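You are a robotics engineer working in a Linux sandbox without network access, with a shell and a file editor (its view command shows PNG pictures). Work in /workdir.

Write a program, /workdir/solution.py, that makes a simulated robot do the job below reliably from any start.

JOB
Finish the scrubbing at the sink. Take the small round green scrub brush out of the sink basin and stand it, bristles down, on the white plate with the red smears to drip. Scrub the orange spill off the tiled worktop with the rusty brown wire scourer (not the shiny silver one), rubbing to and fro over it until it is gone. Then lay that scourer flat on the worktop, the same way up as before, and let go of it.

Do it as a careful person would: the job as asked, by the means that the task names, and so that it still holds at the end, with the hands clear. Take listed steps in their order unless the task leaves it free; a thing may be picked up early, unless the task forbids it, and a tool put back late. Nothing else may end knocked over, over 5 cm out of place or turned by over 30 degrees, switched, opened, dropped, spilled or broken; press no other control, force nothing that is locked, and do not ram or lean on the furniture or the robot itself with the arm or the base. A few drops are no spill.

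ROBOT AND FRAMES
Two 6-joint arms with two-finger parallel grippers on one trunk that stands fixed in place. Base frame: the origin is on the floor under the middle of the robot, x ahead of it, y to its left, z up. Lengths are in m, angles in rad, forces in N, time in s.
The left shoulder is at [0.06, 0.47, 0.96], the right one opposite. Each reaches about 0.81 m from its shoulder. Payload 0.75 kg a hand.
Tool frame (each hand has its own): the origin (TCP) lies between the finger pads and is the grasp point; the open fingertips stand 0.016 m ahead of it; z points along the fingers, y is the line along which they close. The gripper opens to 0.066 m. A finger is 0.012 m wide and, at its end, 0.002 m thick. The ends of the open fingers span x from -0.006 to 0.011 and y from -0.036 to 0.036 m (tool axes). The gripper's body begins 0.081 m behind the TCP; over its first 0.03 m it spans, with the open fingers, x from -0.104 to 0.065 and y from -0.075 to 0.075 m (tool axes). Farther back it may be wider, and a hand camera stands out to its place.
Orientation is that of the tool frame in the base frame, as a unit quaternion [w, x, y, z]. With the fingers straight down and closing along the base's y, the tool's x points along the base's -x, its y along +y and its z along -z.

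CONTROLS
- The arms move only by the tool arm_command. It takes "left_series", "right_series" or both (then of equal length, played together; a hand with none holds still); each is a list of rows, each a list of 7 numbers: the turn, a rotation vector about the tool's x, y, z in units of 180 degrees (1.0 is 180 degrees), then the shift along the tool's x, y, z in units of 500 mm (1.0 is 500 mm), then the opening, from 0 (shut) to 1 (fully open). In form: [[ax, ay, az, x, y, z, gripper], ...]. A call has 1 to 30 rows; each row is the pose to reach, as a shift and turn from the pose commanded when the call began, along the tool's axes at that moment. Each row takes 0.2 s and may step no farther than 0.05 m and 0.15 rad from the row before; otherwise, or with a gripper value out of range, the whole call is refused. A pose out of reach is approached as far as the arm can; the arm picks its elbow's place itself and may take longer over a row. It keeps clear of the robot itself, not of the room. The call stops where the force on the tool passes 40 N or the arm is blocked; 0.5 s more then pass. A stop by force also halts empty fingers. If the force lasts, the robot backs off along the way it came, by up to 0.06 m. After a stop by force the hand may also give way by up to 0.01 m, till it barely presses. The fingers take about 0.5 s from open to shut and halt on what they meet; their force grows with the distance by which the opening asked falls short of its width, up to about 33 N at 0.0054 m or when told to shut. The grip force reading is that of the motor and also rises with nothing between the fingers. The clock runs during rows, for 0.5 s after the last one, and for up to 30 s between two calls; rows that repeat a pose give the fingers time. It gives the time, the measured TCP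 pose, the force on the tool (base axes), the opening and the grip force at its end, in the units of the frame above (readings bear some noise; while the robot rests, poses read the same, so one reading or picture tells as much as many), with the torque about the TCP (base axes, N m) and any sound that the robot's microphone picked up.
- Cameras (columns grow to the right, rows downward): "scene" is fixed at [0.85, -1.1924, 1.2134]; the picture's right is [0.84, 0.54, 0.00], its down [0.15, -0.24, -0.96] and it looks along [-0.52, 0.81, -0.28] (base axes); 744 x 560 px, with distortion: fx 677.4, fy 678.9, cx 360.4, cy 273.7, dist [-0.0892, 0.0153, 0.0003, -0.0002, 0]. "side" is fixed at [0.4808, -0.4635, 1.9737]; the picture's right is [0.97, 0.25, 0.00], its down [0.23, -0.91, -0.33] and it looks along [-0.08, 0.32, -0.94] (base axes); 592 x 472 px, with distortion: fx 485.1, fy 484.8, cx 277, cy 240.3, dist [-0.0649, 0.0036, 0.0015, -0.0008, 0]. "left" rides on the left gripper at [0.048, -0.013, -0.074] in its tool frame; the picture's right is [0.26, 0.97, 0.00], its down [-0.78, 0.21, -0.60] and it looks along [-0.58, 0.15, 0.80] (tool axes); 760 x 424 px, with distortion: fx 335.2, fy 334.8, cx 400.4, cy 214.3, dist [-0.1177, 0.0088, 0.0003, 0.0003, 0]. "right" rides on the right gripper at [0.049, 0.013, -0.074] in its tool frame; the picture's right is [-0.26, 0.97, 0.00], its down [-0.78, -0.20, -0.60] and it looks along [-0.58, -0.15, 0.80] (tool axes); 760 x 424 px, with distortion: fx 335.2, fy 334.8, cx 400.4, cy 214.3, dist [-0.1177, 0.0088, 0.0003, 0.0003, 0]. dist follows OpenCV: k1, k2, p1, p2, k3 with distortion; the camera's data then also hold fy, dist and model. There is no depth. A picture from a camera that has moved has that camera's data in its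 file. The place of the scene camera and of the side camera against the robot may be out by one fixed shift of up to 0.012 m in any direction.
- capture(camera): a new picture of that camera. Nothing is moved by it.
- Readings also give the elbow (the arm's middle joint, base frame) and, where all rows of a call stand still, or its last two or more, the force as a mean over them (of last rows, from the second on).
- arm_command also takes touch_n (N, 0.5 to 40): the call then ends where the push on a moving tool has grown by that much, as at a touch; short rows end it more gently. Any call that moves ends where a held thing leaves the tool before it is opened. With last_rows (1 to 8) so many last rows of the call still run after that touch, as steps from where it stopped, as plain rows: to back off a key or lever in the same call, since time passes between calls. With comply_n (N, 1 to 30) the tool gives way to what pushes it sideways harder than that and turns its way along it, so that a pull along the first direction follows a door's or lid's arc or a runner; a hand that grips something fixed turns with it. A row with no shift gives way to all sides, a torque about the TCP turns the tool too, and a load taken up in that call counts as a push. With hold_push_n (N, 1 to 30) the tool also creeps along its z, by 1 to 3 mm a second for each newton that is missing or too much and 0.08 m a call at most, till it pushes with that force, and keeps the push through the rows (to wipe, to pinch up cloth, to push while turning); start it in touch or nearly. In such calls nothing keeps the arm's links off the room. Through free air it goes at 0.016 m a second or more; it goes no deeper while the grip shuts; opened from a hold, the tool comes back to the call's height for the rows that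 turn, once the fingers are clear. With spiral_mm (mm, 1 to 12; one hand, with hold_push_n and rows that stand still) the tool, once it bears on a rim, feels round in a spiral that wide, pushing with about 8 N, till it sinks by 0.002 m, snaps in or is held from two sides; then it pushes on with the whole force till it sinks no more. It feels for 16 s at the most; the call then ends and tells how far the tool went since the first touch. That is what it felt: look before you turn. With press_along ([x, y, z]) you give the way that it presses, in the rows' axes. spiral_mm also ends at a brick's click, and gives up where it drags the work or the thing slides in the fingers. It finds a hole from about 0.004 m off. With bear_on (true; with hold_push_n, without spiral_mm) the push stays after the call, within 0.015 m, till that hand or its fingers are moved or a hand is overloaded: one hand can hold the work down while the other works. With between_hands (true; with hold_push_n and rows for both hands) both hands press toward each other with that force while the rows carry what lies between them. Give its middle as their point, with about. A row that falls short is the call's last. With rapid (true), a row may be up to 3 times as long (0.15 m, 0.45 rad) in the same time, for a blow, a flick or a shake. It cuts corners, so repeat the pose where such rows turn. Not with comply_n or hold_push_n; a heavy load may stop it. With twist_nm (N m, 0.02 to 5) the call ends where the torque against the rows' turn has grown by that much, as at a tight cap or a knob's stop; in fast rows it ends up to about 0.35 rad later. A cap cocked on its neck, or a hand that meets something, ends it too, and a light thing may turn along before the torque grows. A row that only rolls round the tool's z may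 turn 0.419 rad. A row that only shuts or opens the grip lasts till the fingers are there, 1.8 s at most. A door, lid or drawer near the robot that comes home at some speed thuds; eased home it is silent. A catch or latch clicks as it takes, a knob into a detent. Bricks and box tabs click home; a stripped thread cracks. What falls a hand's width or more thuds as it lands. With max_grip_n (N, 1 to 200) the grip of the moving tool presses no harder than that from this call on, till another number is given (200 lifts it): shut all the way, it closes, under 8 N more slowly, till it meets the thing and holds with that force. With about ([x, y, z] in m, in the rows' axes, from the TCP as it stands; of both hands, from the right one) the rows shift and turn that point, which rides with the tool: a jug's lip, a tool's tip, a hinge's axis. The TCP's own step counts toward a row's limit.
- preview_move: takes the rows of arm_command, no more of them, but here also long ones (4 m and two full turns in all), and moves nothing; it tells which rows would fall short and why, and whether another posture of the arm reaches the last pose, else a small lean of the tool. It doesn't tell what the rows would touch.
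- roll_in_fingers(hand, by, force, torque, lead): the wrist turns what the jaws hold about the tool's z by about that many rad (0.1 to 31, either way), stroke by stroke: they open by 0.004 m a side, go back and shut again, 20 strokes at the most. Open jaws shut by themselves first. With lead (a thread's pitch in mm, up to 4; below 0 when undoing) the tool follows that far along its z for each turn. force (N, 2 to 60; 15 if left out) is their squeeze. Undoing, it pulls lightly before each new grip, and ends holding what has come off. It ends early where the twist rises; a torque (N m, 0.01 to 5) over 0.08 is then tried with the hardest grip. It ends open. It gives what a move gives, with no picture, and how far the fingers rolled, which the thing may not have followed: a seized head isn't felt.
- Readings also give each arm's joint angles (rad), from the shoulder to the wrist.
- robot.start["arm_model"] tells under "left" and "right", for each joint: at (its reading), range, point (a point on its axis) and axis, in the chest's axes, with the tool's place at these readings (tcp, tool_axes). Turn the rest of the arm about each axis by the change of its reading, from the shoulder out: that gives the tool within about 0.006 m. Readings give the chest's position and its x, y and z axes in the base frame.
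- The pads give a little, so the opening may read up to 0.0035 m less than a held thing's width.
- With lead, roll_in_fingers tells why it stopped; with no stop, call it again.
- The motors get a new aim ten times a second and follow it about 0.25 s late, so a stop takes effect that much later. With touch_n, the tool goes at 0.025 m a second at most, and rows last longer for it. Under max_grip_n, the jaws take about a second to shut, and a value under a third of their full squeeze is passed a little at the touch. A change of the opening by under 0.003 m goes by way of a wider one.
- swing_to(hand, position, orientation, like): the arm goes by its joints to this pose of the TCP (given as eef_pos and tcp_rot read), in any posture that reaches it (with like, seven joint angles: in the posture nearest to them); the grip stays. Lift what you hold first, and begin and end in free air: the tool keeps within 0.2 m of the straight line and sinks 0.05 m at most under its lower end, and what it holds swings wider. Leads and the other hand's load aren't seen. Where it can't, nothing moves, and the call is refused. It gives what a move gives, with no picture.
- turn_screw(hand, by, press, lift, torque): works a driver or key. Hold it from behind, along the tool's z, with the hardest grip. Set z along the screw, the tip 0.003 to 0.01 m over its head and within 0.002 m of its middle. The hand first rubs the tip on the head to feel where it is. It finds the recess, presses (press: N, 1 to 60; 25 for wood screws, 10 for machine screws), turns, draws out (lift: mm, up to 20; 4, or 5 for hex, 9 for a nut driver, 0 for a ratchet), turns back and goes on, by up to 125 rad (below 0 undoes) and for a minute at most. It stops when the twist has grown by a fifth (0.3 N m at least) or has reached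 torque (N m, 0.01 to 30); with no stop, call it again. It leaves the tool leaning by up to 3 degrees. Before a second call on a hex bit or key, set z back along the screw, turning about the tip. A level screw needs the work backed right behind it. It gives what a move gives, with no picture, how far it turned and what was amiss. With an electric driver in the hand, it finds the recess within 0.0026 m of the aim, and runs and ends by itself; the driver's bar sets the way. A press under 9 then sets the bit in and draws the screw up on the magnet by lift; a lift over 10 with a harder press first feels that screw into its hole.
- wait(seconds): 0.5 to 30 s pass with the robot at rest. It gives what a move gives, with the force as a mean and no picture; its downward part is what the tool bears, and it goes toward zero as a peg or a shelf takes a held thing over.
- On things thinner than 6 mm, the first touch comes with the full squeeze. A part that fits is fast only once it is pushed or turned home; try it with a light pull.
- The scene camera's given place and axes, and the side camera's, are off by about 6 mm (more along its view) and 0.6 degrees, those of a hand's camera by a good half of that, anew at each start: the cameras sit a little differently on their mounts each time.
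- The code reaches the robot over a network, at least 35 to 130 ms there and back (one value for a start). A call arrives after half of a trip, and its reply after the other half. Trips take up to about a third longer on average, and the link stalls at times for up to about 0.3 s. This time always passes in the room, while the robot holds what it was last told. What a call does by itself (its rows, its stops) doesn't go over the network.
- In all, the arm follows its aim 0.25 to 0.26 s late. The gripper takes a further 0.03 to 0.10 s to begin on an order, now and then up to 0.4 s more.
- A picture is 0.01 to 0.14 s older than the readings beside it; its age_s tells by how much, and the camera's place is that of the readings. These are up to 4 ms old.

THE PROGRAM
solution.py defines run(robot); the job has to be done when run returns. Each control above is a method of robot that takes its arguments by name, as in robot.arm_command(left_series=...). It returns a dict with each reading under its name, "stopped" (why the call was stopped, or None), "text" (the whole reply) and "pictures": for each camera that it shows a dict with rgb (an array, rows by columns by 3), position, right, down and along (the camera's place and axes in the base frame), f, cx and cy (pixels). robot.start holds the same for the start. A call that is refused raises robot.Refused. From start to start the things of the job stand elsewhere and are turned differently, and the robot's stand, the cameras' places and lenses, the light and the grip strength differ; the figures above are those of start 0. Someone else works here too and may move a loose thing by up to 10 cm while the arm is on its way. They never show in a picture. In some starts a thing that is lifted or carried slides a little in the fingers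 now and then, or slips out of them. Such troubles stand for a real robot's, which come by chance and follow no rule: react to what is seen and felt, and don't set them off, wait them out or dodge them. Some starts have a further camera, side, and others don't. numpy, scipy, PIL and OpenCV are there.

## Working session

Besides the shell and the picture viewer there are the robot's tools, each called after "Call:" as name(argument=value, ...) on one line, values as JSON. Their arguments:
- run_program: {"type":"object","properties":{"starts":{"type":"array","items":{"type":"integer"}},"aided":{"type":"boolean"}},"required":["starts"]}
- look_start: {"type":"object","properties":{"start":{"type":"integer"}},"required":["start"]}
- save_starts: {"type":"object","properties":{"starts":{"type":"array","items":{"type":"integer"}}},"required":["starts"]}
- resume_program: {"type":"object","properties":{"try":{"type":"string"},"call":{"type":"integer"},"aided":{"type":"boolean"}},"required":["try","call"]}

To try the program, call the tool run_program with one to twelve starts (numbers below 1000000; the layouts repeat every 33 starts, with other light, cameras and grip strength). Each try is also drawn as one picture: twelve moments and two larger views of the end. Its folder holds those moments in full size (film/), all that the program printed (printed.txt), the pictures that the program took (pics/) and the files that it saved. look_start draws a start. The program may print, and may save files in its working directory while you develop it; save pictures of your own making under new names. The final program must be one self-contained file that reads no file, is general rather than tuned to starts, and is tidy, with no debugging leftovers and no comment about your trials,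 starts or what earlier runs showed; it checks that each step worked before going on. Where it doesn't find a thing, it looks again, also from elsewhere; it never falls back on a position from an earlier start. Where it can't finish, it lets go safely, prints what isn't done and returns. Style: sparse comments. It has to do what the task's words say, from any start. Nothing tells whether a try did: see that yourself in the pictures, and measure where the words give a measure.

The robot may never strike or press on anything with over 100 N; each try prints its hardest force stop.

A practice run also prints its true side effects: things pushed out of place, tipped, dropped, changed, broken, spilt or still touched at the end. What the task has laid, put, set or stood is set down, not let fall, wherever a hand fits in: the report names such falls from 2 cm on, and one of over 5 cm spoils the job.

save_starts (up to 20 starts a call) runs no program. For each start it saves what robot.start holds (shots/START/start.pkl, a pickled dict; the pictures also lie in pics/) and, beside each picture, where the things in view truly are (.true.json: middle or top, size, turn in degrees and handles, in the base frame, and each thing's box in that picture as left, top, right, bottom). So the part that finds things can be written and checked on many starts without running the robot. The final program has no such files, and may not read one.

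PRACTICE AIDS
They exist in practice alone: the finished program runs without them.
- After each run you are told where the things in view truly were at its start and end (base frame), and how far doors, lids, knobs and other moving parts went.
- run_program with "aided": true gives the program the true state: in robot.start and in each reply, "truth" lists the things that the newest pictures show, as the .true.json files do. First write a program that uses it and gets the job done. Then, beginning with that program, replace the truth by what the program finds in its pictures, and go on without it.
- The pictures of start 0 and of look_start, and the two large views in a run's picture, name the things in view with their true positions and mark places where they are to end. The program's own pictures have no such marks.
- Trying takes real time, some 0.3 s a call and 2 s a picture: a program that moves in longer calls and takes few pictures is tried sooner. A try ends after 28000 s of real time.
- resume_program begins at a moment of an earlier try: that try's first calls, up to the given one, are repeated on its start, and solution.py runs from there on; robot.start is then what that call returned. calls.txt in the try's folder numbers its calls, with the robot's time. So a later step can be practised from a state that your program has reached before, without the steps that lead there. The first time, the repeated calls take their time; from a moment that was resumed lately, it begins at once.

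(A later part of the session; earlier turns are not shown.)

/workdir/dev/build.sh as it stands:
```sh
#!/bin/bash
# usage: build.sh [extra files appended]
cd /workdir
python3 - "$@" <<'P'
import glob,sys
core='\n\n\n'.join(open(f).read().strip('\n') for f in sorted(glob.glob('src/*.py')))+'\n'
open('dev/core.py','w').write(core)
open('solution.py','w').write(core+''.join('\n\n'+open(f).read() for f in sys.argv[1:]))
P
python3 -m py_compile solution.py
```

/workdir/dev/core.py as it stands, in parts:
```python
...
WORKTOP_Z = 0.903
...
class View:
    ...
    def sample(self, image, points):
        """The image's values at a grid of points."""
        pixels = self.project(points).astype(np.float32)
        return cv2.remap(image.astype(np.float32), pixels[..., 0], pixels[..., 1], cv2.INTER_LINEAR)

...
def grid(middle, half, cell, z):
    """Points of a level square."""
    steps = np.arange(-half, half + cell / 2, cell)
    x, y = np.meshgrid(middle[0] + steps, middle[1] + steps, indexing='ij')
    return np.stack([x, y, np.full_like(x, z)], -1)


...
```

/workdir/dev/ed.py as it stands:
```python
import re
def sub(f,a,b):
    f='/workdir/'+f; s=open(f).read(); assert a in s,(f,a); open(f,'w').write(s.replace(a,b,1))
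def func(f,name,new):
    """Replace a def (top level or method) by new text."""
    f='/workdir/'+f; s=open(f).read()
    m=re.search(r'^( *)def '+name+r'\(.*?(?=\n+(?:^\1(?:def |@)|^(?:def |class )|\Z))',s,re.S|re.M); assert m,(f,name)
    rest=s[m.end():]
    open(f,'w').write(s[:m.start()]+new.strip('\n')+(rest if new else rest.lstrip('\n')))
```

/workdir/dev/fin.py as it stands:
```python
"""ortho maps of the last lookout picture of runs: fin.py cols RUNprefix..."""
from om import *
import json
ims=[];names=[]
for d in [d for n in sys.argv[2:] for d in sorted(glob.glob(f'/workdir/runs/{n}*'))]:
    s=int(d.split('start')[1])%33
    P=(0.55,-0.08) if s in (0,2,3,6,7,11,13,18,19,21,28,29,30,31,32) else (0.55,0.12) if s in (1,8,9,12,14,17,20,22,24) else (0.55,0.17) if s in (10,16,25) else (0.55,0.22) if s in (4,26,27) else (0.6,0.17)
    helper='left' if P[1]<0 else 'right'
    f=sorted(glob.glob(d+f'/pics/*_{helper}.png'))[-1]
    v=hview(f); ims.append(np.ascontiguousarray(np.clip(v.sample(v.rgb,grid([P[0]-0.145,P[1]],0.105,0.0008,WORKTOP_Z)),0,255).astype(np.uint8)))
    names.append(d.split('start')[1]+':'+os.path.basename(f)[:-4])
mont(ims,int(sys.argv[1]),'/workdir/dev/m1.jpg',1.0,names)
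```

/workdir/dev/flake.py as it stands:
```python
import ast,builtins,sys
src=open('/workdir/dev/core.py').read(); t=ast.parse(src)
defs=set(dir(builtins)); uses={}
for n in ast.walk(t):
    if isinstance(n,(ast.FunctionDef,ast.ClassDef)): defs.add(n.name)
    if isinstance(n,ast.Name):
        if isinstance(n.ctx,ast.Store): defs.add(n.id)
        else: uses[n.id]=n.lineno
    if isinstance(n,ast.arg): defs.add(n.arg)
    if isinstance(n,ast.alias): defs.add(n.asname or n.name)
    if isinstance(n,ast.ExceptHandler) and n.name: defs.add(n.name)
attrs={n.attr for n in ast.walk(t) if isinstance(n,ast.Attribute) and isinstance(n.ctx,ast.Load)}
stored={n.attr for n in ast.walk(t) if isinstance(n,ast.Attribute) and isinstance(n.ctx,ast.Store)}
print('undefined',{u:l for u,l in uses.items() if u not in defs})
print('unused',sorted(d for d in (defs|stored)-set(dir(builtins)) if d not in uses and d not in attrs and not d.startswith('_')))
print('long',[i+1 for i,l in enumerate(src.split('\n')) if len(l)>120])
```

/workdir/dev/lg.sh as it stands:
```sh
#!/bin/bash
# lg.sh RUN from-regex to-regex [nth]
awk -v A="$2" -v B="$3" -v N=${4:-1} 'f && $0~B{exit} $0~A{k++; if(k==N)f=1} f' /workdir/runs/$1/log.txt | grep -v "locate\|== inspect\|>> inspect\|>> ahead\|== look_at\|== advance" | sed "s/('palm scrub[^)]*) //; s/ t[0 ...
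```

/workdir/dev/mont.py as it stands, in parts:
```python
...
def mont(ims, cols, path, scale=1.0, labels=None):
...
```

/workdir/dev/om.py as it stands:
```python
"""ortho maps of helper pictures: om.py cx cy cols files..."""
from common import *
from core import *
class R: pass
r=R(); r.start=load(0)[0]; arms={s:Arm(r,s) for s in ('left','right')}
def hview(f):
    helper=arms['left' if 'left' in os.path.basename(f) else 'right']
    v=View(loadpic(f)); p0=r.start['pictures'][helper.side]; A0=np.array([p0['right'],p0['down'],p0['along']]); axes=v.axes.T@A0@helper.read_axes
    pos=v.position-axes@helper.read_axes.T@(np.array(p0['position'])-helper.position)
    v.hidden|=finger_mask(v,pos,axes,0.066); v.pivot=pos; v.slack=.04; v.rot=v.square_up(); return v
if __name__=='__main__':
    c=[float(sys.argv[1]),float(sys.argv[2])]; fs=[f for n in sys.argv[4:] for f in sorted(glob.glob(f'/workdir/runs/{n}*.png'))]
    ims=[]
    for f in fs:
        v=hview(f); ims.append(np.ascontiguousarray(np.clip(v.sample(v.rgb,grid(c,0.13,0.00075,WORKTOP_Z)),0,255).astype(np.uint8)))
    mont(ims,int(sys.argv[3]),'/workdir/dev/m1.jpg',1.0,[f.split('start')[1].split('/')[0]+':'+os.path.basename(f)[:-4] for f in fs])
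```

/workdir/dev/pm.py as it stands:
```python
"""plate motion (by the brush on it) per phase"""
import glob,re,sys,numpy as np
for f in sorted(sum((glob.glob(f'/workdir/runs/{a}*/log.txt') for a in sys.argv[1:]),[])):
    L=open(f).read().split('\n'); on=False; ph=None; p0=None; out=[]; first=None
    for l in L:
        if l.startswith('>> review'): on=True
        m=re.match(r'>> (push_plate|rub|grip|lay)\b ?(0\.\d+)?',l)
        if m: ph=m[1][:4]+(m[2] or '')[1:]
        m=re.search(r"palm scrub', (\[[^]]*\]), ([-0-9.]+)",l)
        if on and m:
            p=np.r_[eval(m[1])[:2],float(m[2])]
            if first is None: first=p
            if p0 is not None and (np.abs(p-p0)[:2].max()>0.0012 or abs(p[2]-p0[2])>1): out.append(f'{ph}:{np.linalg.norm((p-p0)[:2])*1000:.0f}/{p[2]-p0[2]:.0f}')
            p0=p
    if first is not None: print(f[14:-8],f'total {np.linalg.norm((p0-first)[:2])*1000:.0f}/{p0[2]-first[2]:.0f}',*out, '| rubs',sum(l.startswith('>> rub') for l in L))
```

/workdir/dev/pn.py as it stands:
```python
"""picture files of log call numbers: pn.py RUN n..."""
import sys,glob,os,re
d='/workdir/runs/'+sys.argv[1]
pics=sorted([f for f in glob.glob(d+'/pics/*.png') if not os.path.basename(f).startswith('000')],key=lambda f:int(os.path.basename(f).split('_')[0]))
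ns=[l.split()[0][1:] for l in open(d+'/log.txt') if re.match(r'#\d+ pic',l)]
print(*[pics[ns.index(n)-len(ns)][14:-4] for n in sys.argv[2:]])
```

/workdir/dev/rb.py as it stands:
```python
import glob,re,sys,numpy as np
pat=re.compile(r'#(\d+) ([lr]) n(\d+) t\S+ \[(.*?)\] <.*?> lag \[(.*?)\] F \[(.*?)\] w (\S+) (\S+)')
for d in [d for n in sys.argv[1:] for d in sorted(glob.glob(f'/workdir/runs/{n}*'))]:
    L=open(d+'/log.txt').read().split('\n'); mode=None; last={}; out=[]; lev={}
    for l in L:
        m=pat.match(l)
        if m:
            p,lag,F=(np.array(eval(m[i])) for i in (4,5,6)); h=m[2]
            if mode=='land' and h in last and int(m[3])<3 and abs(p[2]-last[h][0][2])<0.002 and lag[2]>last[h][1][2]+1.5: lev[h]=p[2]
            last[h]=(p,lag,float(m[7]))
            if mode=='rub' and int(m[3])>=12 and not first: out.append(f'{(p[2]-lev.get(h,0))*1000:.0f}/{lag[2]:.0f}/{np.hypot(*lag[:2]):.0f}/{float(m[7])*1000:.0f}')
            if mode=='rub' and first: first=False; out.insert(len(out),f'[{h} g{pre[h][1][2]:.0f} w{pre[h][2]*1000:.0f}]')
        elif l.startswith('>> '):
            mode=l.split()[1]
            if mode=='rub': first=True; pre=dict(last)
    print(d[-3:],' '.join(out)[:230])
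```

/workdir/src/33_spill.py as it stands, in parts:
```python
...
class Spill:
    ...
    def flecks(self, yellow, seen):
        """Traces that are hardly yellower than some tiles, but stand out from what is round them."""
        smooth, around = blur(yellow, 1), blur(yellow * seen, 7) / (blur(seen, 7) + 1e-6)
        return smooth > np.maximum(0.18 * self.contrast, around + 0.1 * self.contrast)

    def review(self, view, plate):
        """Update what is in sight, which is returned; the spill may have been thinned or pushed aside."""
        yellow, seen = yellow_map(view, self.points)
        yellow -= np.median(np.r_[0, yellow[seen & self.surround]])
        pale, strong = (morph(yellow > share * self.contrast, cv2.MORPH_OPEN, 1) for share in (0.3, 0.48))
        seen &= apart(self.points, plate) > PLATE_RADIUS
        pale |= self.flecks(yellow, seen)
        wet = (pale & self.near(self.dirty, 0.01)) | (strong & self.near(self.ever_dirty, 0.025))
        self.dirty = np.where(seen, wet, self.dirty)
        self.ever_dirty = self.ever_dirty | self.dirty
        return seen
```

View /workdir/dev/m1.jpg

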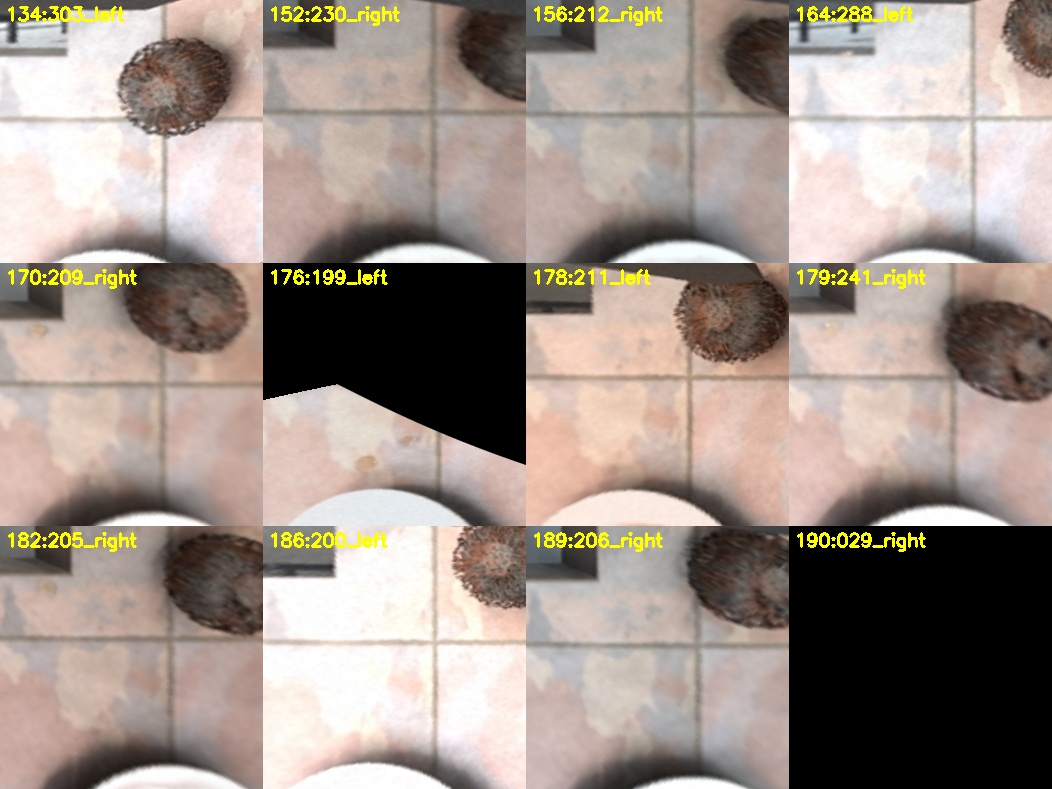

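```bash
cd /workdir/dev; cat > t2.py <<'E'
from om import *
import re,subprocess
ims=[];names=[]
for run,P,helper in (('086_start179',(0.55,0.12),'right'),('086_start182',(0.55,0.12),'right'),('086_start164',(0.55,-0.08),'left')):
    d='/workdir/runs/'+run; L=open(d+'/log.txt').read().split('\n'); ns=[]
    for l in L:
        m=re.match(r'#(\d+) pic '+helper,l)
        if m: last=m[1]
        if 'residue' in l: ns.append((last,int(l.split()[2])))
    first=[n for n,c in ns if c>2000][-1]
    for n in (first,ns[-1][0]):
        f=subprocess.check_output(['python3','pn.py',run,n]).decode().strip()
        v=hview('/workdir/runs/'+f+'.png'); ims.append(np.ascontiguousarray(np.clip(v.sample(v.rgb,grid([P[0]-0.155,P[1]-0.01],0.1,0.0005,WORKTOP_Z)),0,255).astype(np.uint8))); names.append(run[-3:]+' '+n)
ims=ims[0::2]+ims[1::2]; names=names[0::2]+names[1::2]
mont(ims,3,'/workdir/dev/m1.jpg',1.0,names)
E
python3 t2.py; ./lg.sh 086_start164 ">> rub" ">> let_go" | grep -v " r n" | cut -c1-150; grep -m3 "seek_white (" ../runs/086_start179/log.txt;  ./lg.sh 086_start179 ">> rub 0.034" ">> rub" | cut -c1-150
```

```text
>> rub .041
 == plan_aside [.4475 -.1499]
#182 l n1 [.3296 .1182 1.102] y-73 t12 lag [.9 -.2 .2] Fz .0 w .0655 .1 | left S[.441 -.153 .93])
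 == residue 679 hidden 661 [.0355 -.0402]
 == plan_aside [.3881 -.1483]
#185 l n1 [.3296 .1182 1.1019] y-72 t12 lag [.9 -.2 .1] Fz .4 w .0655 .0 | left S[.382 -.152 .931])
 == residue 391 hidden 352 [.0268 -.0496]
>> rub .034
 == plan_aside [.4167 -.1477]
#202 l n1 [.3292 .1181 1.1016] y-73 t12 lag [.5 -.3 -.2] Fz -1.1 w .0655 .0 | left S[.411 -.152 .93])
 == residue 361 hidden 352 [.023 -.0515]
 == plan_aside [.4166 -.1486]
#205 l n1 [.3292 .118 1.1016] y-73 t12 lag [.5 -.4 -.2] Fz -3.2 w .0655 .1 | left S[.41 -.153 .93])
 == residue 360 hidden 352 [.0228 -.0516]
>> rub .028
 == plan_aside [.4302 -.1469]
#224 l n1 [.3292 .1179 1.1023] y-73 t12 lag [.5 -.5 .5] Fz -.6 w .0655 .1 | left S[.422 -.152 .929])
 == residue 352 hidden 352 [.0216 -.0523]
 == plan_aside [.4306 -.1478]
#227 l n1 [.3292 .1179 1.1022] y-73 t12 lag [.5 -.5 .4] Fz -3.4 w .0655 .0 | left S[.422 -.152 .93])
 == residue 352 hidden 352 [.0216 -.0523]
   == seek_white ([0.3881, -0.025], View)
   == seek_white ([0.5497, 0.1161], View)
   == seek_white ([0.5475, 0.118], View)

>> rub .034
#157 l n6 [.366 .0584 .9239] y-53 t0 lag [-1.3 3.1 2.6] Fz -4.5 w .0355 12.4 
#158 l n10 [.3691 .0571 .9216] y-53 t0 lag [1.8 1.8 2.8] Fz 2.9 w .0355 12.6 
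#159 l n1 [.3675 .0355 .9243] y-55 t0 lag [-.1 2.2 2.8] Fz -4.6 w .0355 11.8 
#160 l n20 [.3691 .0356 .9213] y-55 t-0 lag [1.5 2.3 2.3] Fz 3.7 w .0355 12.2 
#161 l n2 [.3586 .0835 .9218] y-52 t0 lag [-1.0 -2.4 -.2] Fz 1.0 w .0355 12.4 
#162 l n1 [.3629 .0792 .9246] y-52 t0 lag [-2.8 1.1 2.6] Fz -3.5 w .0355 12.5 
#163 l n30 [.3648 .0752 .9203] y-52 t0 lag [-.9 -2.9 .8] Fz 1.4 w .0351 12.0 
 == plan_aside [.3695 .111]
#164 l n2 [.3686 .1078 .9226] y-49 t-0 lag [-.9 -3.2 -.4] Fz .9 w .0355 12.3 
#165 r n1 [.2709 -.1222 1.1302] y64 t12 lag [-2.7 -3.1 4.6] Fz 1.1 w .0655 .2 | right S[.369 .115 .924])
 == residue 37 hidden 0 [-.0372 -.0629]
```

View /workdir/dev/m1.jpg

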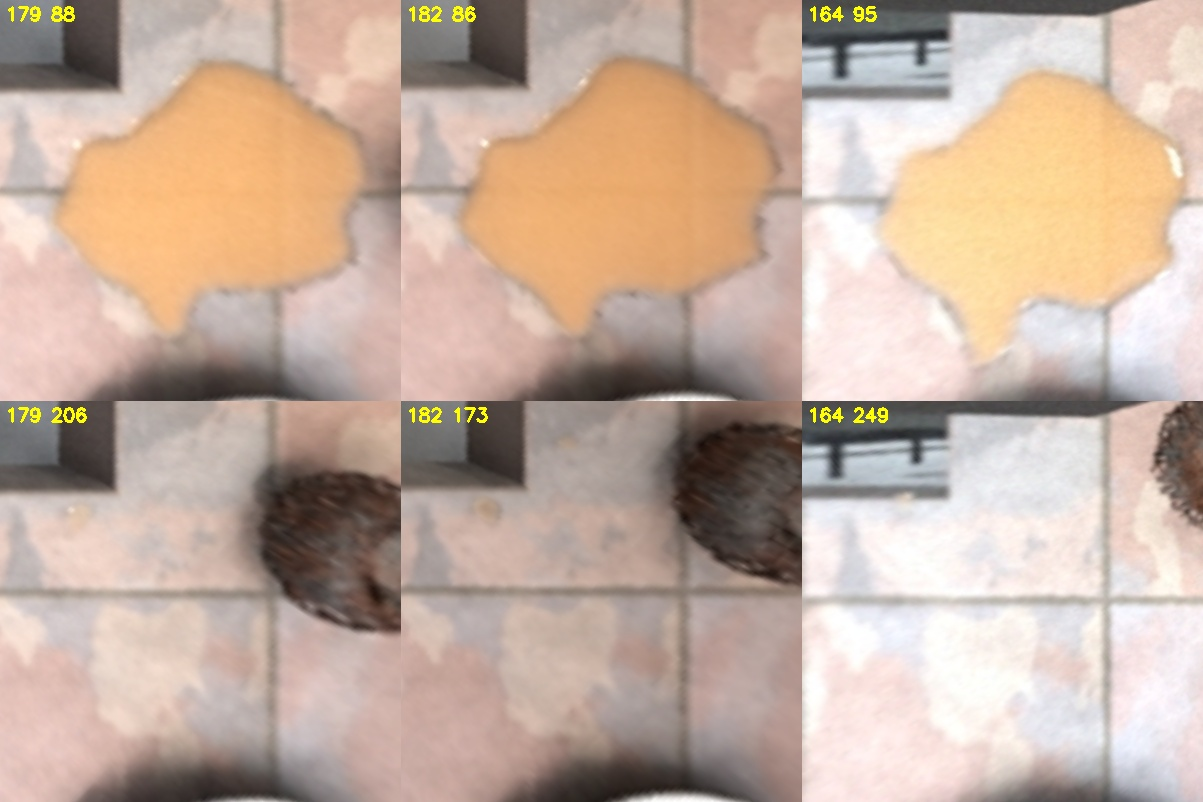

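```bash
cd /workdir/dev; cat > p.py <<'E'
from ed import *
sub('src/33_spill.py','pale |= self.flecks(yellow, seen)','pale |= self.flecks(yellow, seen) & self.ever_dirty')
E
python3 p.py; cd ..; dev/build.sh dev/dbg.py; python3 dev/flake.py; cp -r src old/src13
```

```text
undefined {}
unused []
long []
```

Call:
run_program(starts=[191,192,193,194,195,196,197,198,199,200,201,202], aided=true)

```text
start 191: the program ran to its end; ended at 429 s after 282 calls; force stops 0; side effects: none; picture: runs/089_start191/film.png
truly, at the start (base frame, m): palm scrub brush middle [0.553, -0.177, 0.723], turned 10.0 degrees; side plate middle [0.55, 0.22, 0.913], turned -90.0 degrees; worn rusty scourer middle [0.294, 0.34, 0.92], turned 63.0 degrees; tiled worktop top [0.62, 0.87, 0.903], turned -90.0 degrees; dish brush middle [0.685, 0.375, 0.923], turned -86.0 degrees
truly, at the end (base frame, m): palm scrub brush middle [0.585, 0.219, 0.936], turned -21.0 degrees; side plate middle [0.581, 0.218, 0.913], turned -89.0 degrees; worn rusty scourer middle [0.399, 0.161, 0.92]; cereal bowl middle [0.6, 0.6, 0.937], turned -90.0 degrees; top drawer middle [0.552, 0.42, 0.767], slid to 0.0 (shut 0.0, open 0.64); rubber sink stopper middle [0.37, 0.85, 0.917], turned -90.0 degrees; dish brush middle [0.685, 0.375, 0.923], turned -86.0 degrees
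truly, parts that move: top drawer slides from 0 (shut) to 640 (open) mm: 0 at the start, 0 to 0 on the way, 0 at the end; cream cleanser flip lid turns from 0 (shut) to 150 (open) degrees: -0 at the start, -0 to -0 on the way, -0 at the end; tap spout turns from 0 (shut) to 55 (open) degrees: 0 at the start, 0 to 0 on the way, 0 at the end; temperature knob turns from 0 (shut) to 80 (open) degrees: -0 at the start, -0 to -0 on the way, -0 at the end; tap lever turns from 0 (shut) to 28 (open) degrees: 0 at the start, 0 to 0 on the way, 0 at the end; soap pump slides from 0 (shut) to 13 (open) mm: -0 at the start, -0 to -0 on the way, -0 at the end; second drawer slides from 0 (shut) to 640 (open) mm: 0 at the start, 0 to 0 on the way, 0 at the end; spray bottle trigger turns from 0 (shut) to 20 (open) degrees: -0 at the start, -0 to -0 on the way, -0 at the end
Trying again: the scourer did not come between the fingers.
real 964 s; failures: ['the scourer did not come between the fingers']

start 192: the program ran to its end; ended at 329 s after 208 calls; force stops 0; side effects: none; picture: runs/089_start192/film.png
truly, at the start (base frame, m): palm scrub brush middle [0.512, -0.126, 0.723], turned 94.0 degrees; side plate middle [0.55, 0.22, 0.913], turned -90.0 degrees; worn rusty scourer middle [0.329, 0.352, 0.92], turned 84.0 degrees; dish brush middle [0.685, 0.375, 0.923], turned -86.0 degrees; cereal bowl middle [0.6, 0.6, 0.937], turned -90.0 degrees; top drawer middle [0.552, 0.42, 0.767], slid to 0.0 (shut 0.0, open 0.64); mug middle [0.785, 0.43, 0.95], turned -120.0 degrees; steel scourer middle [0.78, 0.27, 0.92], turned -90.0 degrees; tumbler middle [0.76, 0.56, 0.949], turned -90.0 degrees
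truly, at the end (base frame, m): palm scrub brush middle [0.575, 0.231, 0.936], turned 158.0 degrees; side plate middle [0.577, 0.222, 0.913], turned -88.0 degrees; worn rusty scourer middle [0.406, 0.168, 0.92]; cereal bowl middle [0.6, 0.6, 0.937], turned -90.0 degrees; top drawer middle [0.552, 0.42, 0.767], slid to 0.0 (shut 0.0, open 0.64); rubber sink stopper middle [0.37, 0.85, 0.917], turned -90.0 degrees; dish brush middle [0.685, 0.375, 0.923], turned -86.0 degrees
truly, parts that move: top drawer slides from 0 (shut) to 640 (open) mm: 0 at the start, 0 to 0 on the way, 0 at the end; cream cleanser flip lid turns from 0 (shut) to 150 (open) degrees: -0 at the start, -0 to -0 on the way, -0 at the end; tap spout turns from 0 (shut) to 55 (open) degrees: 0 at the start, 0 to 0 on the way, 0 at the end; temperature knob turns from 0 (shut) to 80 (open) degrees: -0 at the start, -0 to -0 on the way, -0 at the end; tap lever turns from 0 (shut) to 28 (open) degrees: 0 at the start, 0 to 0 on the way, 0 at the end; left sink cupboard door turns from 0 (shut) to 88 (open) degrees: 0 at the start, 0 to 0 on the way, 0 at the end; soap pump slides from 0 (shut) to 13 (open) mm: -0 at the start, -0 to -0 on the way, -0 at the end; second drawer slides from 0 (shut) to 640 (open) mm: 0 at the start, 0 to 0 on the way, 0 at the end
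real 758 s; failures: []

start 193: the program ran to its end; ended at 313 s after 184 calls; force stops 0; side effects: none; picture: runs/089_start193/film.png
truly, at the start (base frame, m): palm scrub brush middle [0.52, -0.411, 0.723], turned 156.0 degrees; side plate middle [0.55, -0.08, 0.913], turned -90.0 degrees; worn rusty scourer middle [0.443, 0.161, 0.92], turned -6.0 degrees; tiled worktop top [0.62, 0.57, 0.903], turned -90.0 degrees; top drawer middle [0.552, 0.12, 0.767], slid to 0.0 (shut 0.0, open 0.64); dish brush middle [0.685, 0.075, 0.923], turned -86.0 degrees; cereal bowl middle [0.6, 0.3, 0.937], turned -90.0 degrees
truly, at the end (base frame, m): palm scrub brush middle [0.566, -0.064, 0.936], turned 91.0 degrees; side plate middle [0.572, -0.07, 0.913], turned -84.0 degrees; worn rusty scourer middle [0.362, -0.005, 0.921]; tiled worktop top [0.62, 0.57, 0.903], turned -90.0 degrees; rubber sink stopper middle [0.37, 0.55, 0.917], turned -90.0 degrees; sponge middle [0.4, 0.75, 0.919], turned -90.0 degrees; cereal bowl middle [0.6, 0.3, 0.937], turned -90.0 degrees
truly, parts that move: top drawer slides from 0 (shut) to 640 (open) mm: 0 at the start, 0 to 0 on the way, 0 at the end; cream cleanser flip lid turns from 0 (shut) to 150 (open) degrees: -0 at the start, -0 to -0 on the way, -0 at the end; tap spout turns from 0 (shut) to 55 (open) degrees: 0 at the start, 0 to 0 on the way, 0 at the end; temperature knob turns from 0 (shut) to 80 (open) degrees: -0 at the start, -0 to -0 on the way, -0 at the end; left sink cupboard door turns from 0 (shut) to 88 (open) degrees: 0 at the start, 0 to 0 on the way, 0 at the end; spray bottle trigger turns from 0 (shut) to 20 (open) degrees: -0 at the start, -0 to -0 on the way, -0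 at the end
real 729 s; failures: []

start 194: the program ran to its end; ended at 299 s after 190 calls; force stops 0; side effects: none; picture: runs/089_start194/film.png
truly, at the start (base frame, m): palm scrub brush middle [0.549, -0.425, 0.723], turned 96.0 degrees; side plate middle [0.55, -0.08, 0.913], turned -90.0 degrees; worn rusty scourer middle [0.392, 0.146, 0.92], turned -168.0 degrees; tiled worktop top [0.62, 0.57, 0.903], turned -90.0 degrees; top drawer middle [0.552, 0.12, 0.767], slid to 0.0 (shut 0.0, open 0.64); cereal bowl middle [0.6, 0.3, 0.937], turned -90.0 degrees; dish brush middle [0.685, 0.075, 0.923], turned -86.0 degrees
truly, at the end (base frame, m): palm scrub brush middle [0.57, -0.082, 0.936], turned 40.0 degrees; side plate middle [0.571, -0.079, 0.913], turned -88.0 degrees; worn rusty scourer middle [0.345, 0.008, 0.92]; tiled worktop top [0.62, 0.57, 0.903], turned -90.0 degrees; rubber sink stopper middle [0.37, 0.55, 0.917], turned -90.0 degrees; sponge middle [0.4, 0.75, 0.919], turned -90.0 degrees; cereal bowl middle [0.6, 0.3, 0.937], turned -90.0 degrees
truly, parts that move: top drawer slides from 0 (shut) to 640 (open) mm: 0 at the start, 0 to 0 on the way, 0 at the end; cream cleanser flip lid turns from 0 (shut) to 150 (open) degrees: -0 at the start, -0 to -0 on the way, -0 at the end; tap spout turns from 0 (shut) to 55 (open) degrees: 0 at the start, 0 to 0 on the way, 0 at the end; temperature knob turns from 0 (shut) to 80 (open) degrees: -0 at the start, -0 to -0 on the way, -0 at the end; tap lever turns from 0 (shut) to 28 (open) degrees: 0 at the start, 0 to 0 on the way, 0 at the end; soap pump slides from 0 (shut) to 13 (open) mm: -0 at the start, -0 to -0 on the way, -0 at the end; left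 sink cupboard door turns from 0 (shut) to 88 (open) degrees: 0 at the start, 0 to 0 on the way, 0 at the end; spray bottle trigger turns from 0 (shut) to 20 (open) degrees: -0 at the start, -0 to -0 on the way, -0 at the end
real 688 s; failures: []

start 195: the program ran to its end; ended at 292 s after 182 calls; force stops 0; side effects: none; picture: runs/089_start195/film.png
truly, at the start (base frame, m): palm scrub brush middle [0.577, -0.385, 0.723], turned -24.0 degrees; side plate middle [0.55, -0.08, 0.913], turned -90.0 degrees; worn rusty scourer middle [0.312, 0.146, 0.92], turned 134.0 degrees; tiled worktop top [0.62, 0.57, 0.903], turned -90.0 degrees; cereal bowl middle [0.6, 0.3, 0.937], turned -90.0 degrees; top drawer middle [0.552, 0.12, 0.767], slid to 0.0 (shut 0.0, open 0.64); dish brush middle [0.685, 0.075, 0.923], turned -86.0 degrees
truly, at the end (base frame, m): palm scrub brush middle [0.578, -0.083, 0.936], turned -123.0 degrees; side plate middle [0.577, -0.078, 0.913], turned -90.0 degrees; worn rusty scourer middle [0.351, 0.005, 0.921]; tiled worktop top [0.62, 0.57, 0.903], turned -90.0 degrees; rubber sink stopper middle [0.37, 0.55, 0.917], turned -90.0 degrees; sponge middle [0.4, 0.75, 0.919], turned -90.0 degrees; cereal bowl middle [0.6, 0.3, 0.937], turned -90.0 degrees
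truly, parts that move: top drawer slides from 0 (shut) to 640 (open) mm: 0 at the start, 0 to 0 on the way, 0 at the end; cream cleanser flip lid turns from 0 (shut) to 150 (open) degrees: -0 at the start, -0 to -0 on the way, -0 at the end; tap spout turns from 0 (shut) to 55 (open) degrees: 0 at the start, 0 to 0 on the way, 0 at the end; temperature knob turns from 0 (shut) to 80 (open) degrees: -0 at the start, -0 to -0 on the way, -0 at the end; tap lever turns from 0 (shut) to 28 (open) degrees: 0 at the start, 0 to 0 on the way, 0 at the end; soap pump slides from 0 (shut) to 13 (open) mm: -0 at the start, -0 to -0 on the way, -0 at the end; left sink cupboard door turns from 0 (shut) to 88 (open) degrees: 0 at the start, 0 to 0 on the way, 0 at the end; second drawer slides from 0 (shut) to 640 (open) mm: 0 at the start, 0 to 0 on the way, 0 at the end
real 697 s; failures: []

start 196: the program ran to its end; ended at 375 s after 241 calls; force stops 1, the hardest at 40 N; side effects: none; picture: runs/089_start196/film.png
truly, at the start (base frame, m): palm scrub brush middle [0.671, -0.392, 0.723], turned -51.0 degrees; side plate middle [0.55, -0.08, 0.913], turned -90.0 degrees; worn rusty scourer middle [0.371, 0.042, 0.92], turned -73.0 degrees; tiled worktop top [0.62, 0.57, 0.903], turned -90.0 degrees; top drawer middle [0.552, 0.12, 0.767], slid to 0.0 (shut 0.0, open 0.64); dish brush middle [0.685, 0.075, 0.923], turned -86.0 degrees; cereal bowl middle [0.6, 0.3, 0.937], turned -90.0 degrees
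truly, at the end (base frame, m): palm scrub brush middle [0.573, -0.063, 0.936], turned 14.0 degrees; side plate middle [0.574, -0.071, 0.913], turned -86.0 degrees; worn rusty scourer middle [0.372, -0.044, 0.92]; rubber sink stopper middle [0.37, 0.55, 0.917], turned -90.0 degrees; sponge middle [0.4, 0.75, 0.919], turned -90.0 degrees; cereal bowl middle [0.6, 0.3, 0.937], turned -90.0 degrees
truly, parts that move: top drawer slides from 0 (shut) to 640 (open) mm: 0 at the start, 0 to 0 on the way, 0 at the end; cream cleanser flip lid turns from 0 (shut) to 150 (open) degrees: -0 at the start, -0 to -0 on the way, -0 at the end; tap spout turns from 0 (shut) to 55 (open) degrees: 0 at the start, 0 to 0 on the way, 0 at the end; temperature knob turns from 0 (shut) to 80 (open) degrees: -0 at the start, -0 to -0 on the way, -0 at the end; tap lever turns from 0 (shut) to 28 (open) degrees: 0 at the start, 0 to 0 on the way, 0 at the end; soap pump slides from 0 (shut) to 13 (open) mm: -0 at the start, -0 to -0 on the way, -0 at the end; left sink cupboard door turns from 0 (shut) to 88 (open) degrees: 0 at the start, 0 to 0 on the way, 0 at the end; second drawer slides from 0 (shut) to 640 (open) mm: 0 at the start, 0 to 0 on the way, 0 at the end
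Trying again: the scourer is not firmly in the fingers.
real 814 s; failures: ['the scourer is not firmly in the fingers']

start 197: the program ran to its end; ended at 269 s after 175 calls; force stops 0; side effects: none; picture: runs/089_start197/film.png
truly, at the start (base frame, m): palm scrub brush middle [0.649, -0.415, 0.723], turned 32.0 degrees; side plate middle [0.55, -0.08, 0.913], turned -90.0 degrees; worn rusty scourer middle [0.393, 0.157, 0.92], turned 139.0 degrees; tiled worktop top [0.62, 0.57, 0.903], turned -90.0 degrees; top drawer middle [0.552, 0.12, 0.767], slid to 0.0 (shut 0.0, open 0.64); cereal bowl middle [0.6, 0.3, 0.937], turned -90.0 degrees; dish brush middle [0.685, 0.075, 0.923], turned -86.0 degrees
truly, at the end (base frame, m): palm scrub brush middle [0.568, -0.073, 0.936], turned 39.0 degrees; side plate middle [0.574, -0.077, 0.913], turned -90.0 degrees; worn rusty scourer middle [0.3, 0.038, 0.92]; rubber sink stopper middle [0.37, 0.55, 0.917], turned -90.0 degrees; sponge middle [0.4, 0.75, 0.919], turned -90.0 degrees; cereal bowl middle [0.6, 0.3, 0.937], turned -90.0 degrees
truly, parts that move: top drawer slides from 0 (shut) to 640 (open) mm: 0 at the start, 0 to 0 on the way, 0 at the end; cream cleanser flip lid turns from 0 (shut) to 150 (open) degrees: -0 at the start, -0 to -0 on the way, -0 at the end; tap spout turns from 0 (shut) to 55 (open) degrees: 0 at the start, 0 to 0 on the way, 0 at the end; temperature knob turns from 0 (shut) to 80 (open) degrees: -0 at the start, -0 to -0 on the way, -0 at the end; tap lever turns from 0 (shut) to 28 (open) degrees: 0 at the start, 0 to 0 on the way, 0 at the end; soap pump slides from 0 (shut) to 13 (open) mm: -0 at the start, -0 to -0 on the way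, -0 at the end; left sink cupboard door turns from 0 (shut) to 88 (open) degrees: 0 at the start, 0 to 0 on the way, 0 at the end
real 651 s; failures: []

start 198: the program ran to its end; ended at 299 s after 190 calls; force stops 0; side effects: none; picture: runs/089_start198/film.png
truly, at the start (base frame, m): palm scrub brush middle [0.68, -0.418, 0.723], turned -172.0 degrees; side plate middle [0.55, -0.08, 0.913], turned -90.0 degrees; worn rusty scourer middle [0.404, 0.105, 0.92], turned -19.0 degrees; tiled worktop top [0.62, 0.57, 0.903], turned -90.0 degrees; top drawer middle [0.552, 0.12, 0.767], slid to 0.0 (shut 0.0, open 0.64); dish brush middle [0.685, 0.075, 0.923], turned -86.0 degrees; cereal bowl middle [0.6, 0.3, 0.937], turned -90.0 degrees
truly, at the end (base frame, m): palm scrub brush middle [0.573, -0.073, 0.936], turned -139.0 degrees; side plate middle [0.575, -0.073, 0.913], turned -88.0 degrees; worn rusty scourer middle [0.358, -0.013, 0.921]; rubber sink stopper middle [0.37, 0.55, 0.917], turned -90.0 degrees; sponge middle [0.4, 0.75, 0.919], turned -90.0 degrees; cereal bowl middle [0.6, 0.3, 0.937], turned -90.0 degrees
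truly, parts that move: top drawer slides from 0 (shut) to 640 (open) mm: 0 at the start, 0 to 0 on the way, 0 at the end; cream cleanser flip lid turns from 0 (shut) to 150 (open) degrees: -0 at the start, -0 to -0 on the way, -0 at the end; tap spout turns from 0 (shut) to 55 (open) degrees: 0 at the start, 0 to 0 on the way, 0 at the end; temperature knob turns from 0 (shut) to 80 (open) degrees: -0 at the start, -0 to -0 on the way, -0 at the end; tap lever turns from 0 (shut) to 28 (open) degrees: 0 at the start, 0 to 0 on the way, 0 at the end; dispenser neck turns from 0 (shut) to 60 (open) degrees: 0 at the start, 0 to 0 on the way, 0 at the end; soap pump slides from 0 (shut) to 13 (open) mm: -0 at the start, -0 to -0 on the way, -0 at the end; left sink cupboard door turns from 0 (shut) to 88 (open) degrees: 0 at the start, 0 to 0 on the way, 0 at the end
real 681 s; failures: []

start 199: the program ran to its end; ended at 347 s after 203 calls; force stops 0; side effects: none; picture: runs/089_start199/film.png
truly, at the start (base frame, m): palm scrub brush middle [0.659, -0.24, 0.723], turned 67.0 degrees; side plate middle [0.55, 0.12, 0.913], turned -90.0 degrees; worn rusty scourer middle [0.476, 0.303, 0.92], turned 50.0 degrees; dish brush middle [0.685, 0.275, 0.923], turned -86.0 degrees; top drawer middle [0.552, 0.32, 0.767], slid to 0.0 (shut 0.0, open 0.64); dish rack middle [0.68, -0.975, 0.966], turned 0.0 degrees
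truly, at the end (base frame, m): palm scrub brush middle [0.573, 0.119, 0.936], turned 134.0 degrees; side plate middle [0.576, 0.118, 0.913], turned -89.0 degrees; worn rusty scourer middle [0.397, 0.176, 0.92]; cereal bowl middle [0.6, 0.5, 0.937], turned -90.0 degrees; rubber sink stopper middle [0.37, 0.75, 0.917], turned -90.0 degrees; top drawer middle [0.552, 0.32, 0.767], slid to 0.0 (shut 0.0, open 0.64)
truly, parts that move: top drawer slides from 0 (shut) to 640 (open) mm: 0 at the start, 0 to 0 on the way, 0 at the end; cream cleanser flip lid turns from 0 (shut) to 150 (open) degrees: -0 at the start, -0 to -0 on the way, -0 at the end; tap spout turns from 0 (shut) to 55 (open) degrees: 0 at the start, 0 to 0 on the way, 0 at the end; temperature knob turns from 0 (shut) to 80 (open) degrees: -0 at the start, -0 to -0 on the way, -0 at the end; tap lever turns from 0 (shut) to 28 (open) degrees: 0 at the start, 0 to 0 on the way, 0 at the end; dispenser neck turns from 0 (shut) to 60 (open) degrees: 0 at the start, 0 to 0 on the way, 0 at the end; soap pump slides from 0 (shut) to 13 (open) mm: -0 at the start, -0 to -0 on the way, -0 at the end; second drawer slides from 0 (shut) to 640 (open) mm: 0 at the start, 0 to 0 on the way, 0 at the end
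real 876 s; failures: []

start 200: the program ran to its end; ended at 291 s after 181 calls; force stops 0; side effects: none; picture: runs/089_start200/film.png
truly, at the start (base frame, m): palm scrub brush middle [0.7, -0.432, 0.723], turned 153.0 degrees; side plate middle [0.55, -0.08, 0.913], turned -90.0 degrees; worn rusty scourer middle [0.373, 0.2, 0.92], turned -106.0 degrees; tiled worktop top [0.62, 0.57, 0.903], turned -90.0 degrees; top drawer middle [0.552, 0.12, 0.767], slid to 0.0 (shut 0.0, open 0.64); cereal bowl middle [0.6, 0.3, 0.937], turned -90.0 degrees; dish brush middle [0.685, 0.075, 0.923], turned -86.0 degrees
truly, at the end (base frame, m): palm scrub brush middle [0.57, -0.062, 0.936], turned -135.0 degrees; side plate middle [0.573, -0.07, 0.913], turned -84.0 degrees; worn rusty scourer middle [0.349, 0.008, 0.92]; tiled worktop top [0.62, 0.57, 0.903], turned -90.0 degrees; rubber sink stopper middle [0.37, 0.55, 0.917], turned -90.0 degrees; sponge middle [0.4, 0.75, 0.919], turned -90.0 degrees; cereal bowl middle [0.6, 0.3, 0.937], turned -90.0 degrees
truly, parts that move: top drawer slides from 0 (shut) to 640 (open) mm: 0 at the start, 0 to 0 on the way, 0 at the end; cream cleanser flip lid turns from 0 (shut) to 150 (open) degrees: -0 at the start, -0 to -0 on the way, -0 at the end; tap spout turns from 0 (shut) to 55 (open) degrees: 0 at the start, 0 to 0 on the way, 0 at the end; temperature knob turns from 0 (shut) to 80 (open) degrees: -0 at the start, -0 to -0 on the way, -0 at the end; tap lever turns from 0 (shut) to 28 (open) degrees: 0 at the start, 0 to 0 on the way, 0 at the end; dispenser neck turns from 0 (shut) to 60 (open) degrees: 0 at the start, 0 to 0 on the way, 0 at the end; soap pump slides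 from 0 (shut) to 13 (open) mm: -0 at the start, -0 to -0 on the way, -0 at the end; second drawer slides from 0 (shut) to 640 (open) mm: 0 at the start, 0 to 0 on the way, 0 at the end
real 642 s; failures: []

start 201: the program ran to its end; ended at 292 s after 185 calls; force stops 0; side effects: none; picture: runs/089_start201/film.png
truly, at the start (base frame, m): palm scrub brush middle [0.558, -0.39, 0.723], turned -127.0 degrees; side plate middle [0.55, -0.08, 0.913], turned -90.0 degrees; worn rusty scourer middle [0.45, 0.159, 0.92], turned -36.0 degrees; tiled worktop top [0.62, 0.57, 0.903], turned -90.0 degrees; cereal bowl middle [0.6, 0.3, 0.937], turned -90.0 degrees; top drawer middle [0.552, 0.12, 0.767], slid to 0.0 (shut 0.0, open 0.64); dish brush middle [0.685, 0.075, 0.923], turned -86.0 degrees
truly, at the end (base frame, m): palm scrub brush middle [0.568, -0.075, 0.936], turned -137.0 degrees; side plate middle [0.571, -0.077, 0.913], turned -89.0 degrees; worn rusty scourer middle [0.358, -0.003, 0.921]; tiled worktop top [0.62, 0.57, 0.903], turned -90.0 degrees; rubber sink stopper middle [0.37, 0.55, 0.917], turned -90.0 degrees; sponge middle [0.4, 0.75, 0.919], turned -90.0 degrees; cereal bowl middle [0.6, 0.3, 0.937], turned -90.0 degrees
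truly, parts that move: top drawer slides from 0 (shut) to 640 (open) mm: 0 at the start, 0 to 0 on the way, 0 at the end; cream cleanser flip lid turns from 0 (shut) to 150 (open) degrees: -0 at the start, -0 to -0 on the way, -0 at the end; tap spout turns from 0 (shut) to 55 (open) degrees: 0 at the start, 0 to 0 on the way, 0 at the end; temperature knob turns from 0 (shut) to 80 (open) degrees: -0 at the start, -0 to -0 on the way, -0 at the end; left sink cupboard door turns from 0 (shut) to 88 (open) degrees: 0 at the start, 0 to 0 on the way, 0 at the end; tap lever turns from 0 (shut) to 28 (open) degrees: 0 at the start, 0 to 0 on the way, 0 at the end; soap pump slides from 0 (shut) to 13 (open) mm: -0 at the start, -0 to -0 on the way, -0 at the end
real 689 s; failures: []

start 202: the program ran to its end; ended at 372 s after 217 calls; force stops 0; side effects: none; picture: runs/089_start202/film.png
truly, at the start (base frame, m): palm scrub brush middle [0.526, -0.195, 0.723], turned -39.0 degrees; side plate middle [0.55, 0.22, 0.913], turned -90.0 degrees; worn rusty scourer middle [0.429, 0.398, 0.92], turned -95.0 degrees; dish brush middle [0.685, 0.375, 0.923], turned -86.0 degrees; top drawer middle [0.552, 0.42, 0.767], slid to 0.0 (shut 0.0, open 0.64); cereal bowl middle [0.6, 0.6, 0.937], turned -90.0 degrees
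truly, at the end (base frame, m): palm scrub brush middle [0.585, 0.215, 0.936], turned -30.0 degrees; side plate middle [0.586, 0.219, 0.913], turned -91.0 degrees; worn rusty scourer middle [0.407, 0.17, 0.92]; cereal bowl middle [0.6, 0.6, 0.937], turned -90.0 degrees; top drawer middle [0.552, 0.42, 0.767], slid to 0.0 (shut 0.0, open 0.64); rubber sink stopper middle [0.37, 0.85, 0.917], turned -90.0 degrees; dish brush middle [0.685, 0.375, 0.923], turned -86.0 degrees
truly, parts that move: top drawer slides from 0 (shut) to 640 (open) mm: 0 at the start, 0 to 0 on the way, 0 at the end; cream cleanser flip lid turns from 0 (shut) to 150 (open) degrees: -0 at the start, -0 to -0 on the way, -0 at the end; tap spout turns from 0 (shut) to 55 (open) degrees: 0 at the start, 0 to 0 on the way, 0 at the end; soap pump slides from 0 (shut) to 13 (open) mm: -0 at the start, -0 to -0 on the way, -0 at the end; second drawer slides from 0 (shut) to 640 (open) mm: 0 at the start, 0 to 0 on the way, 0 at the end; spray bottle trigger turns from 0 (shut) to 20 (open) degrees: -0 at the start, -0 to -0 on the way, -0 at the end
real 858 s; failures: []
```

```bash
cd /workdir/dev; python3 fin.py 4 089; python3 pm.py 089; for d in ../runs/089*; do echo ${d: -3} $(awk '/>> rub/{k=1} k' $d/log.txt | grep "residue\|>> rub\|>> let_go\|>> push_plate" | sed 's/ *== residue//; s/\b0\././g; s/, / /g; s/push_plate.*/push/; s/>> //; s/hidden /h/' | tr '\n' ';'); done; python3 rb.py 089_start196; ./lg.sh 089_start191 ">> set_stop" ">> seek" | cut -c1-170
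```

```text
089_start191 total 31/1 push:31/1 | rubs 1
089_start192 total 26/3 push:26/3 | rubs 1
089_start193 total 23/6 push:23/6 | rubs 1
089_start194 total 22/2 push:22/2 | rubs 1
089_start195 total 26/0 push:26/0 | rubs 1
089_start196 total 24/4 push:24/4 | rubs 2
089_start197 total 23/-1 push:23/-1 | rubs 1
089_start198 total 25/3 push:25/3 | rubs 1
089_start199 total 27/-1 push:27/-1 | rubs 3
089_start200 total 23/6 push:23/6 | rubs 1
089_start201 total 20/1 push:20/1 | rubs 1
089_start202 total 34/-2 push:23/0 push:11/-2 | rubs 3
191 rub .041 2; 0 h0 ;let_go; 0 h0 ;
192 rub .041 2; 0 h0 ;let_go; 0 h0 ;
193 rub .041 2; 17 h17 [-.0531 -.0115]; 0 h0 ;let_go; 0 h0 ;
194 rub .041 2; 545 h545 [-.0226 -.0359]; 210 h210 [.003 -.0622];let_go; 0 h0 ;
195 rub .041 2; 334 h334 [-.0289 -.038]; 76 h76 [-.0002 -.0666];let_go; 0 h0 ;
196 rub .041 2;let_go; 3058 h2918 [.0015 -.001]; 2937 h1457 [.003 -.0037];rub .041 2; 502 h502 [.0278 -.049]; 197 h197 [.0149 -.0651];let_go; 156 h156 [.015 -.0618]; 0 h0 ;
197 rub .041 2; 649 h649 [.027 -.0472]; 343 h343 [.016 -.0582];let_go; 0 h0 ;
198 rub .041 2; 323 h323 [-.029 -.0355]; 65 h65 [-.0032 -.063];let_go; 0 h0 ;
199 rub .041 2; 75 h0 [.0538 -.0257];rub .034 4; 17 h0 [.0701 -.0215];rub .028 4; 0 h0 ;let_go; 0 h0 ;
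200 rub .041 2; 79 h79 [-.0336 -.0406]; 0 h0 ;let_go; 0 h0 ;
201 rub .041 2; 692 h692 [.0238 -.0448]; 465 h465 [.0156 -.0527];let_go; 0 h0 ;
202 rub .041 2; 51 h0 [.0596 -.0258];rub .034 4; 13 h0 [.0661 -.0218];rub .028 4; 0 h0 ;let_go; 0 h0 ;
196 [r g4 w28] [r g12 w37] -7/12/6/36 -7/11/7/36 -7/10/12/36 -7/9/10/36 -7/7/7/33 -2/11/2/33 -7/10/9/31 -5/10/5/31 -7/9/3/31

>> set_stop 1.274 | left S[.399 .16 .92]) f[.3964 .1601] A.03391
#137 r n20 [.3708 .0621 .9638] y73 t53 lag [-1.3 -5.3 -4.3] Fz .4 
>> sight [.4001 .1589] | right S[.399 .16 .92])
 == sight_scourer [.3971 .1601]
 == sight [.3971 .1601]
>> lower_tips [.381 .1075] .016
#139 r n2 [.3791 .0938 .9523] y73 t54 lag [1.3 -3.5 -4.3] Fz -.4 w .0223 .0 {'then': .33} 
#140 r n3 [.38 .097 .9375] y73 t54 lag [2.2 -.3 1.7] Fz 5.7 w .0223 .1 
#141 r n1 [.3801 .0964 .9307] y73 t54 lag [2.3 -.9 .8] Fz 6.7 w .0223 .1 
>> feed 1.274 | left S[.399 .16 .92]) f[.3963 .1603] A.0337
#143 r n4 [.3842 .1126 .9234] y73 t54 lag [.5 -3.8 -6.5] Fz 1.2 w .0223 .1 | left S[.399 .16 .92]) f[.3963 .1602] A.03335
#145 r n5 [.3907 .1317 .9273] y73 t53 lag [1.2 -3.9 -6.6] Fz .2 w .0223 .1 | left S[.403 .172 .922]) f[.4006 .1722] A.02068
#147 r n5 [.399 .15 .9307] y73 t53 lag [3.6 -4.7 -6.6] Fz .4 w .022 .1 | left S[.409 .185 .923]) f[.4074 .1869] A.009005
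#149 r n3 [.4035 .1597 .9314] y73 t53 lag [4.8 -5.7 -5.9] Fz -.4 w .022 .0 | left S[.412 .191 .923]) f[.4104 .193] A.005487
#151 r n2 [.4048 .1668 .931] y73 t53 lag [3.7 -6.6 -5.6] Fz -.7 w .0223 .0 | left S[.415 .211 .927]) f[.4147 .2158] A-.02107
!! feed the scourer did not come between the fingers
#153 r n3 [.3938 .1494 .9211] y73 t53 lag [-.0 -.1 -15.5] Fz -2.8 w .0223 .1 
#154 r n4 [.3851 .1218 .9651] y73 t54 lag [.1 1.0 -11.5] Fz -3.8 w .0655 .1 {'then': 1.0} 
!! grip the scourer did not come between the fingers
>> let_go
>> is_between_fingers | left S[.413 .206 .927]) f[.4146 .2098 .9263]
 == is_between_fingers True
#156 l n3 [.4053 .1735 .9213] y73 t-0 lag [-.7 1.6 2.0] Fz -2.9 
>> lay 1.274
#157 l n1 [.4056 .1738 .9213] y73 t-0 lag [-.4 1.9 2.0] Fz -1.3 {'then': 1.0} 
#158 l n5 [.4062 .1717 .9186] y73 t-25 lag [.2 -.2 -.7] Fz -2.1 
#159 r n5 [.3869 .121 .9857] y73 t54 lag [-.5 -.6 .6] Fz 6.5 w .0655 .0 
>> sight [.4031 .1729] | right S[.409 .185 .924])
 == sight_scourer [.4053 .172]
 == sight [.4053 .172]
#161 r n1 [.3867 .1208 .9837] y73 t54 lag [-.7 -.8 -1.4] Fz 2.6 w .0216 .0 {'then': .33} 
>> lower_tips [.4074 .1786] .026
#162 r n2 [.4052 .166 .9582] y73 t53 lag [.9 -2.4 -8.3] Fz -3.3 w .0216 .0 {'then': .33} 
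#163 r n2 [.4059 .1682 .95] y73 t54 lag [1.6 -.2 .1] Fz 6.2 w .0216 .2 
#164 r n1 [.4066 .1682 .9436] y73 t54 lag [2.3 -.2 2.2] Fz 7.3 w .0216 .0 
#165 r n1 [.4066 .1685 .9434] y73 t54 lag [2.3 .1 4.0] Fz 7.0 w .0216 .1 
#166 l n7 [.4155 .2039 .987] y73 t-26 lag [-.7 -1.3 -4.3] Fz -8.6 
#167 l n1 [.4193 .2174 1.0148] y73 t-26 lag [-.7 -.2 -3.5] Fz -8.1 
#168 r n5 [.3987 .1522 .9757] y73 t53 lag [.3 2.9 -13.7] Fz -1.2 w .0216 .1 
#169 r n3 [.382 .0934 1.0088] y73 t53 lag [1.2 1.5 -10.6] Fz .7 {'then': 1.0} 
>> is_between_fingers | left S[.404 .179 .92]) fNone
 == is_between_fingers False
 == let_go [.406 .1719]
```

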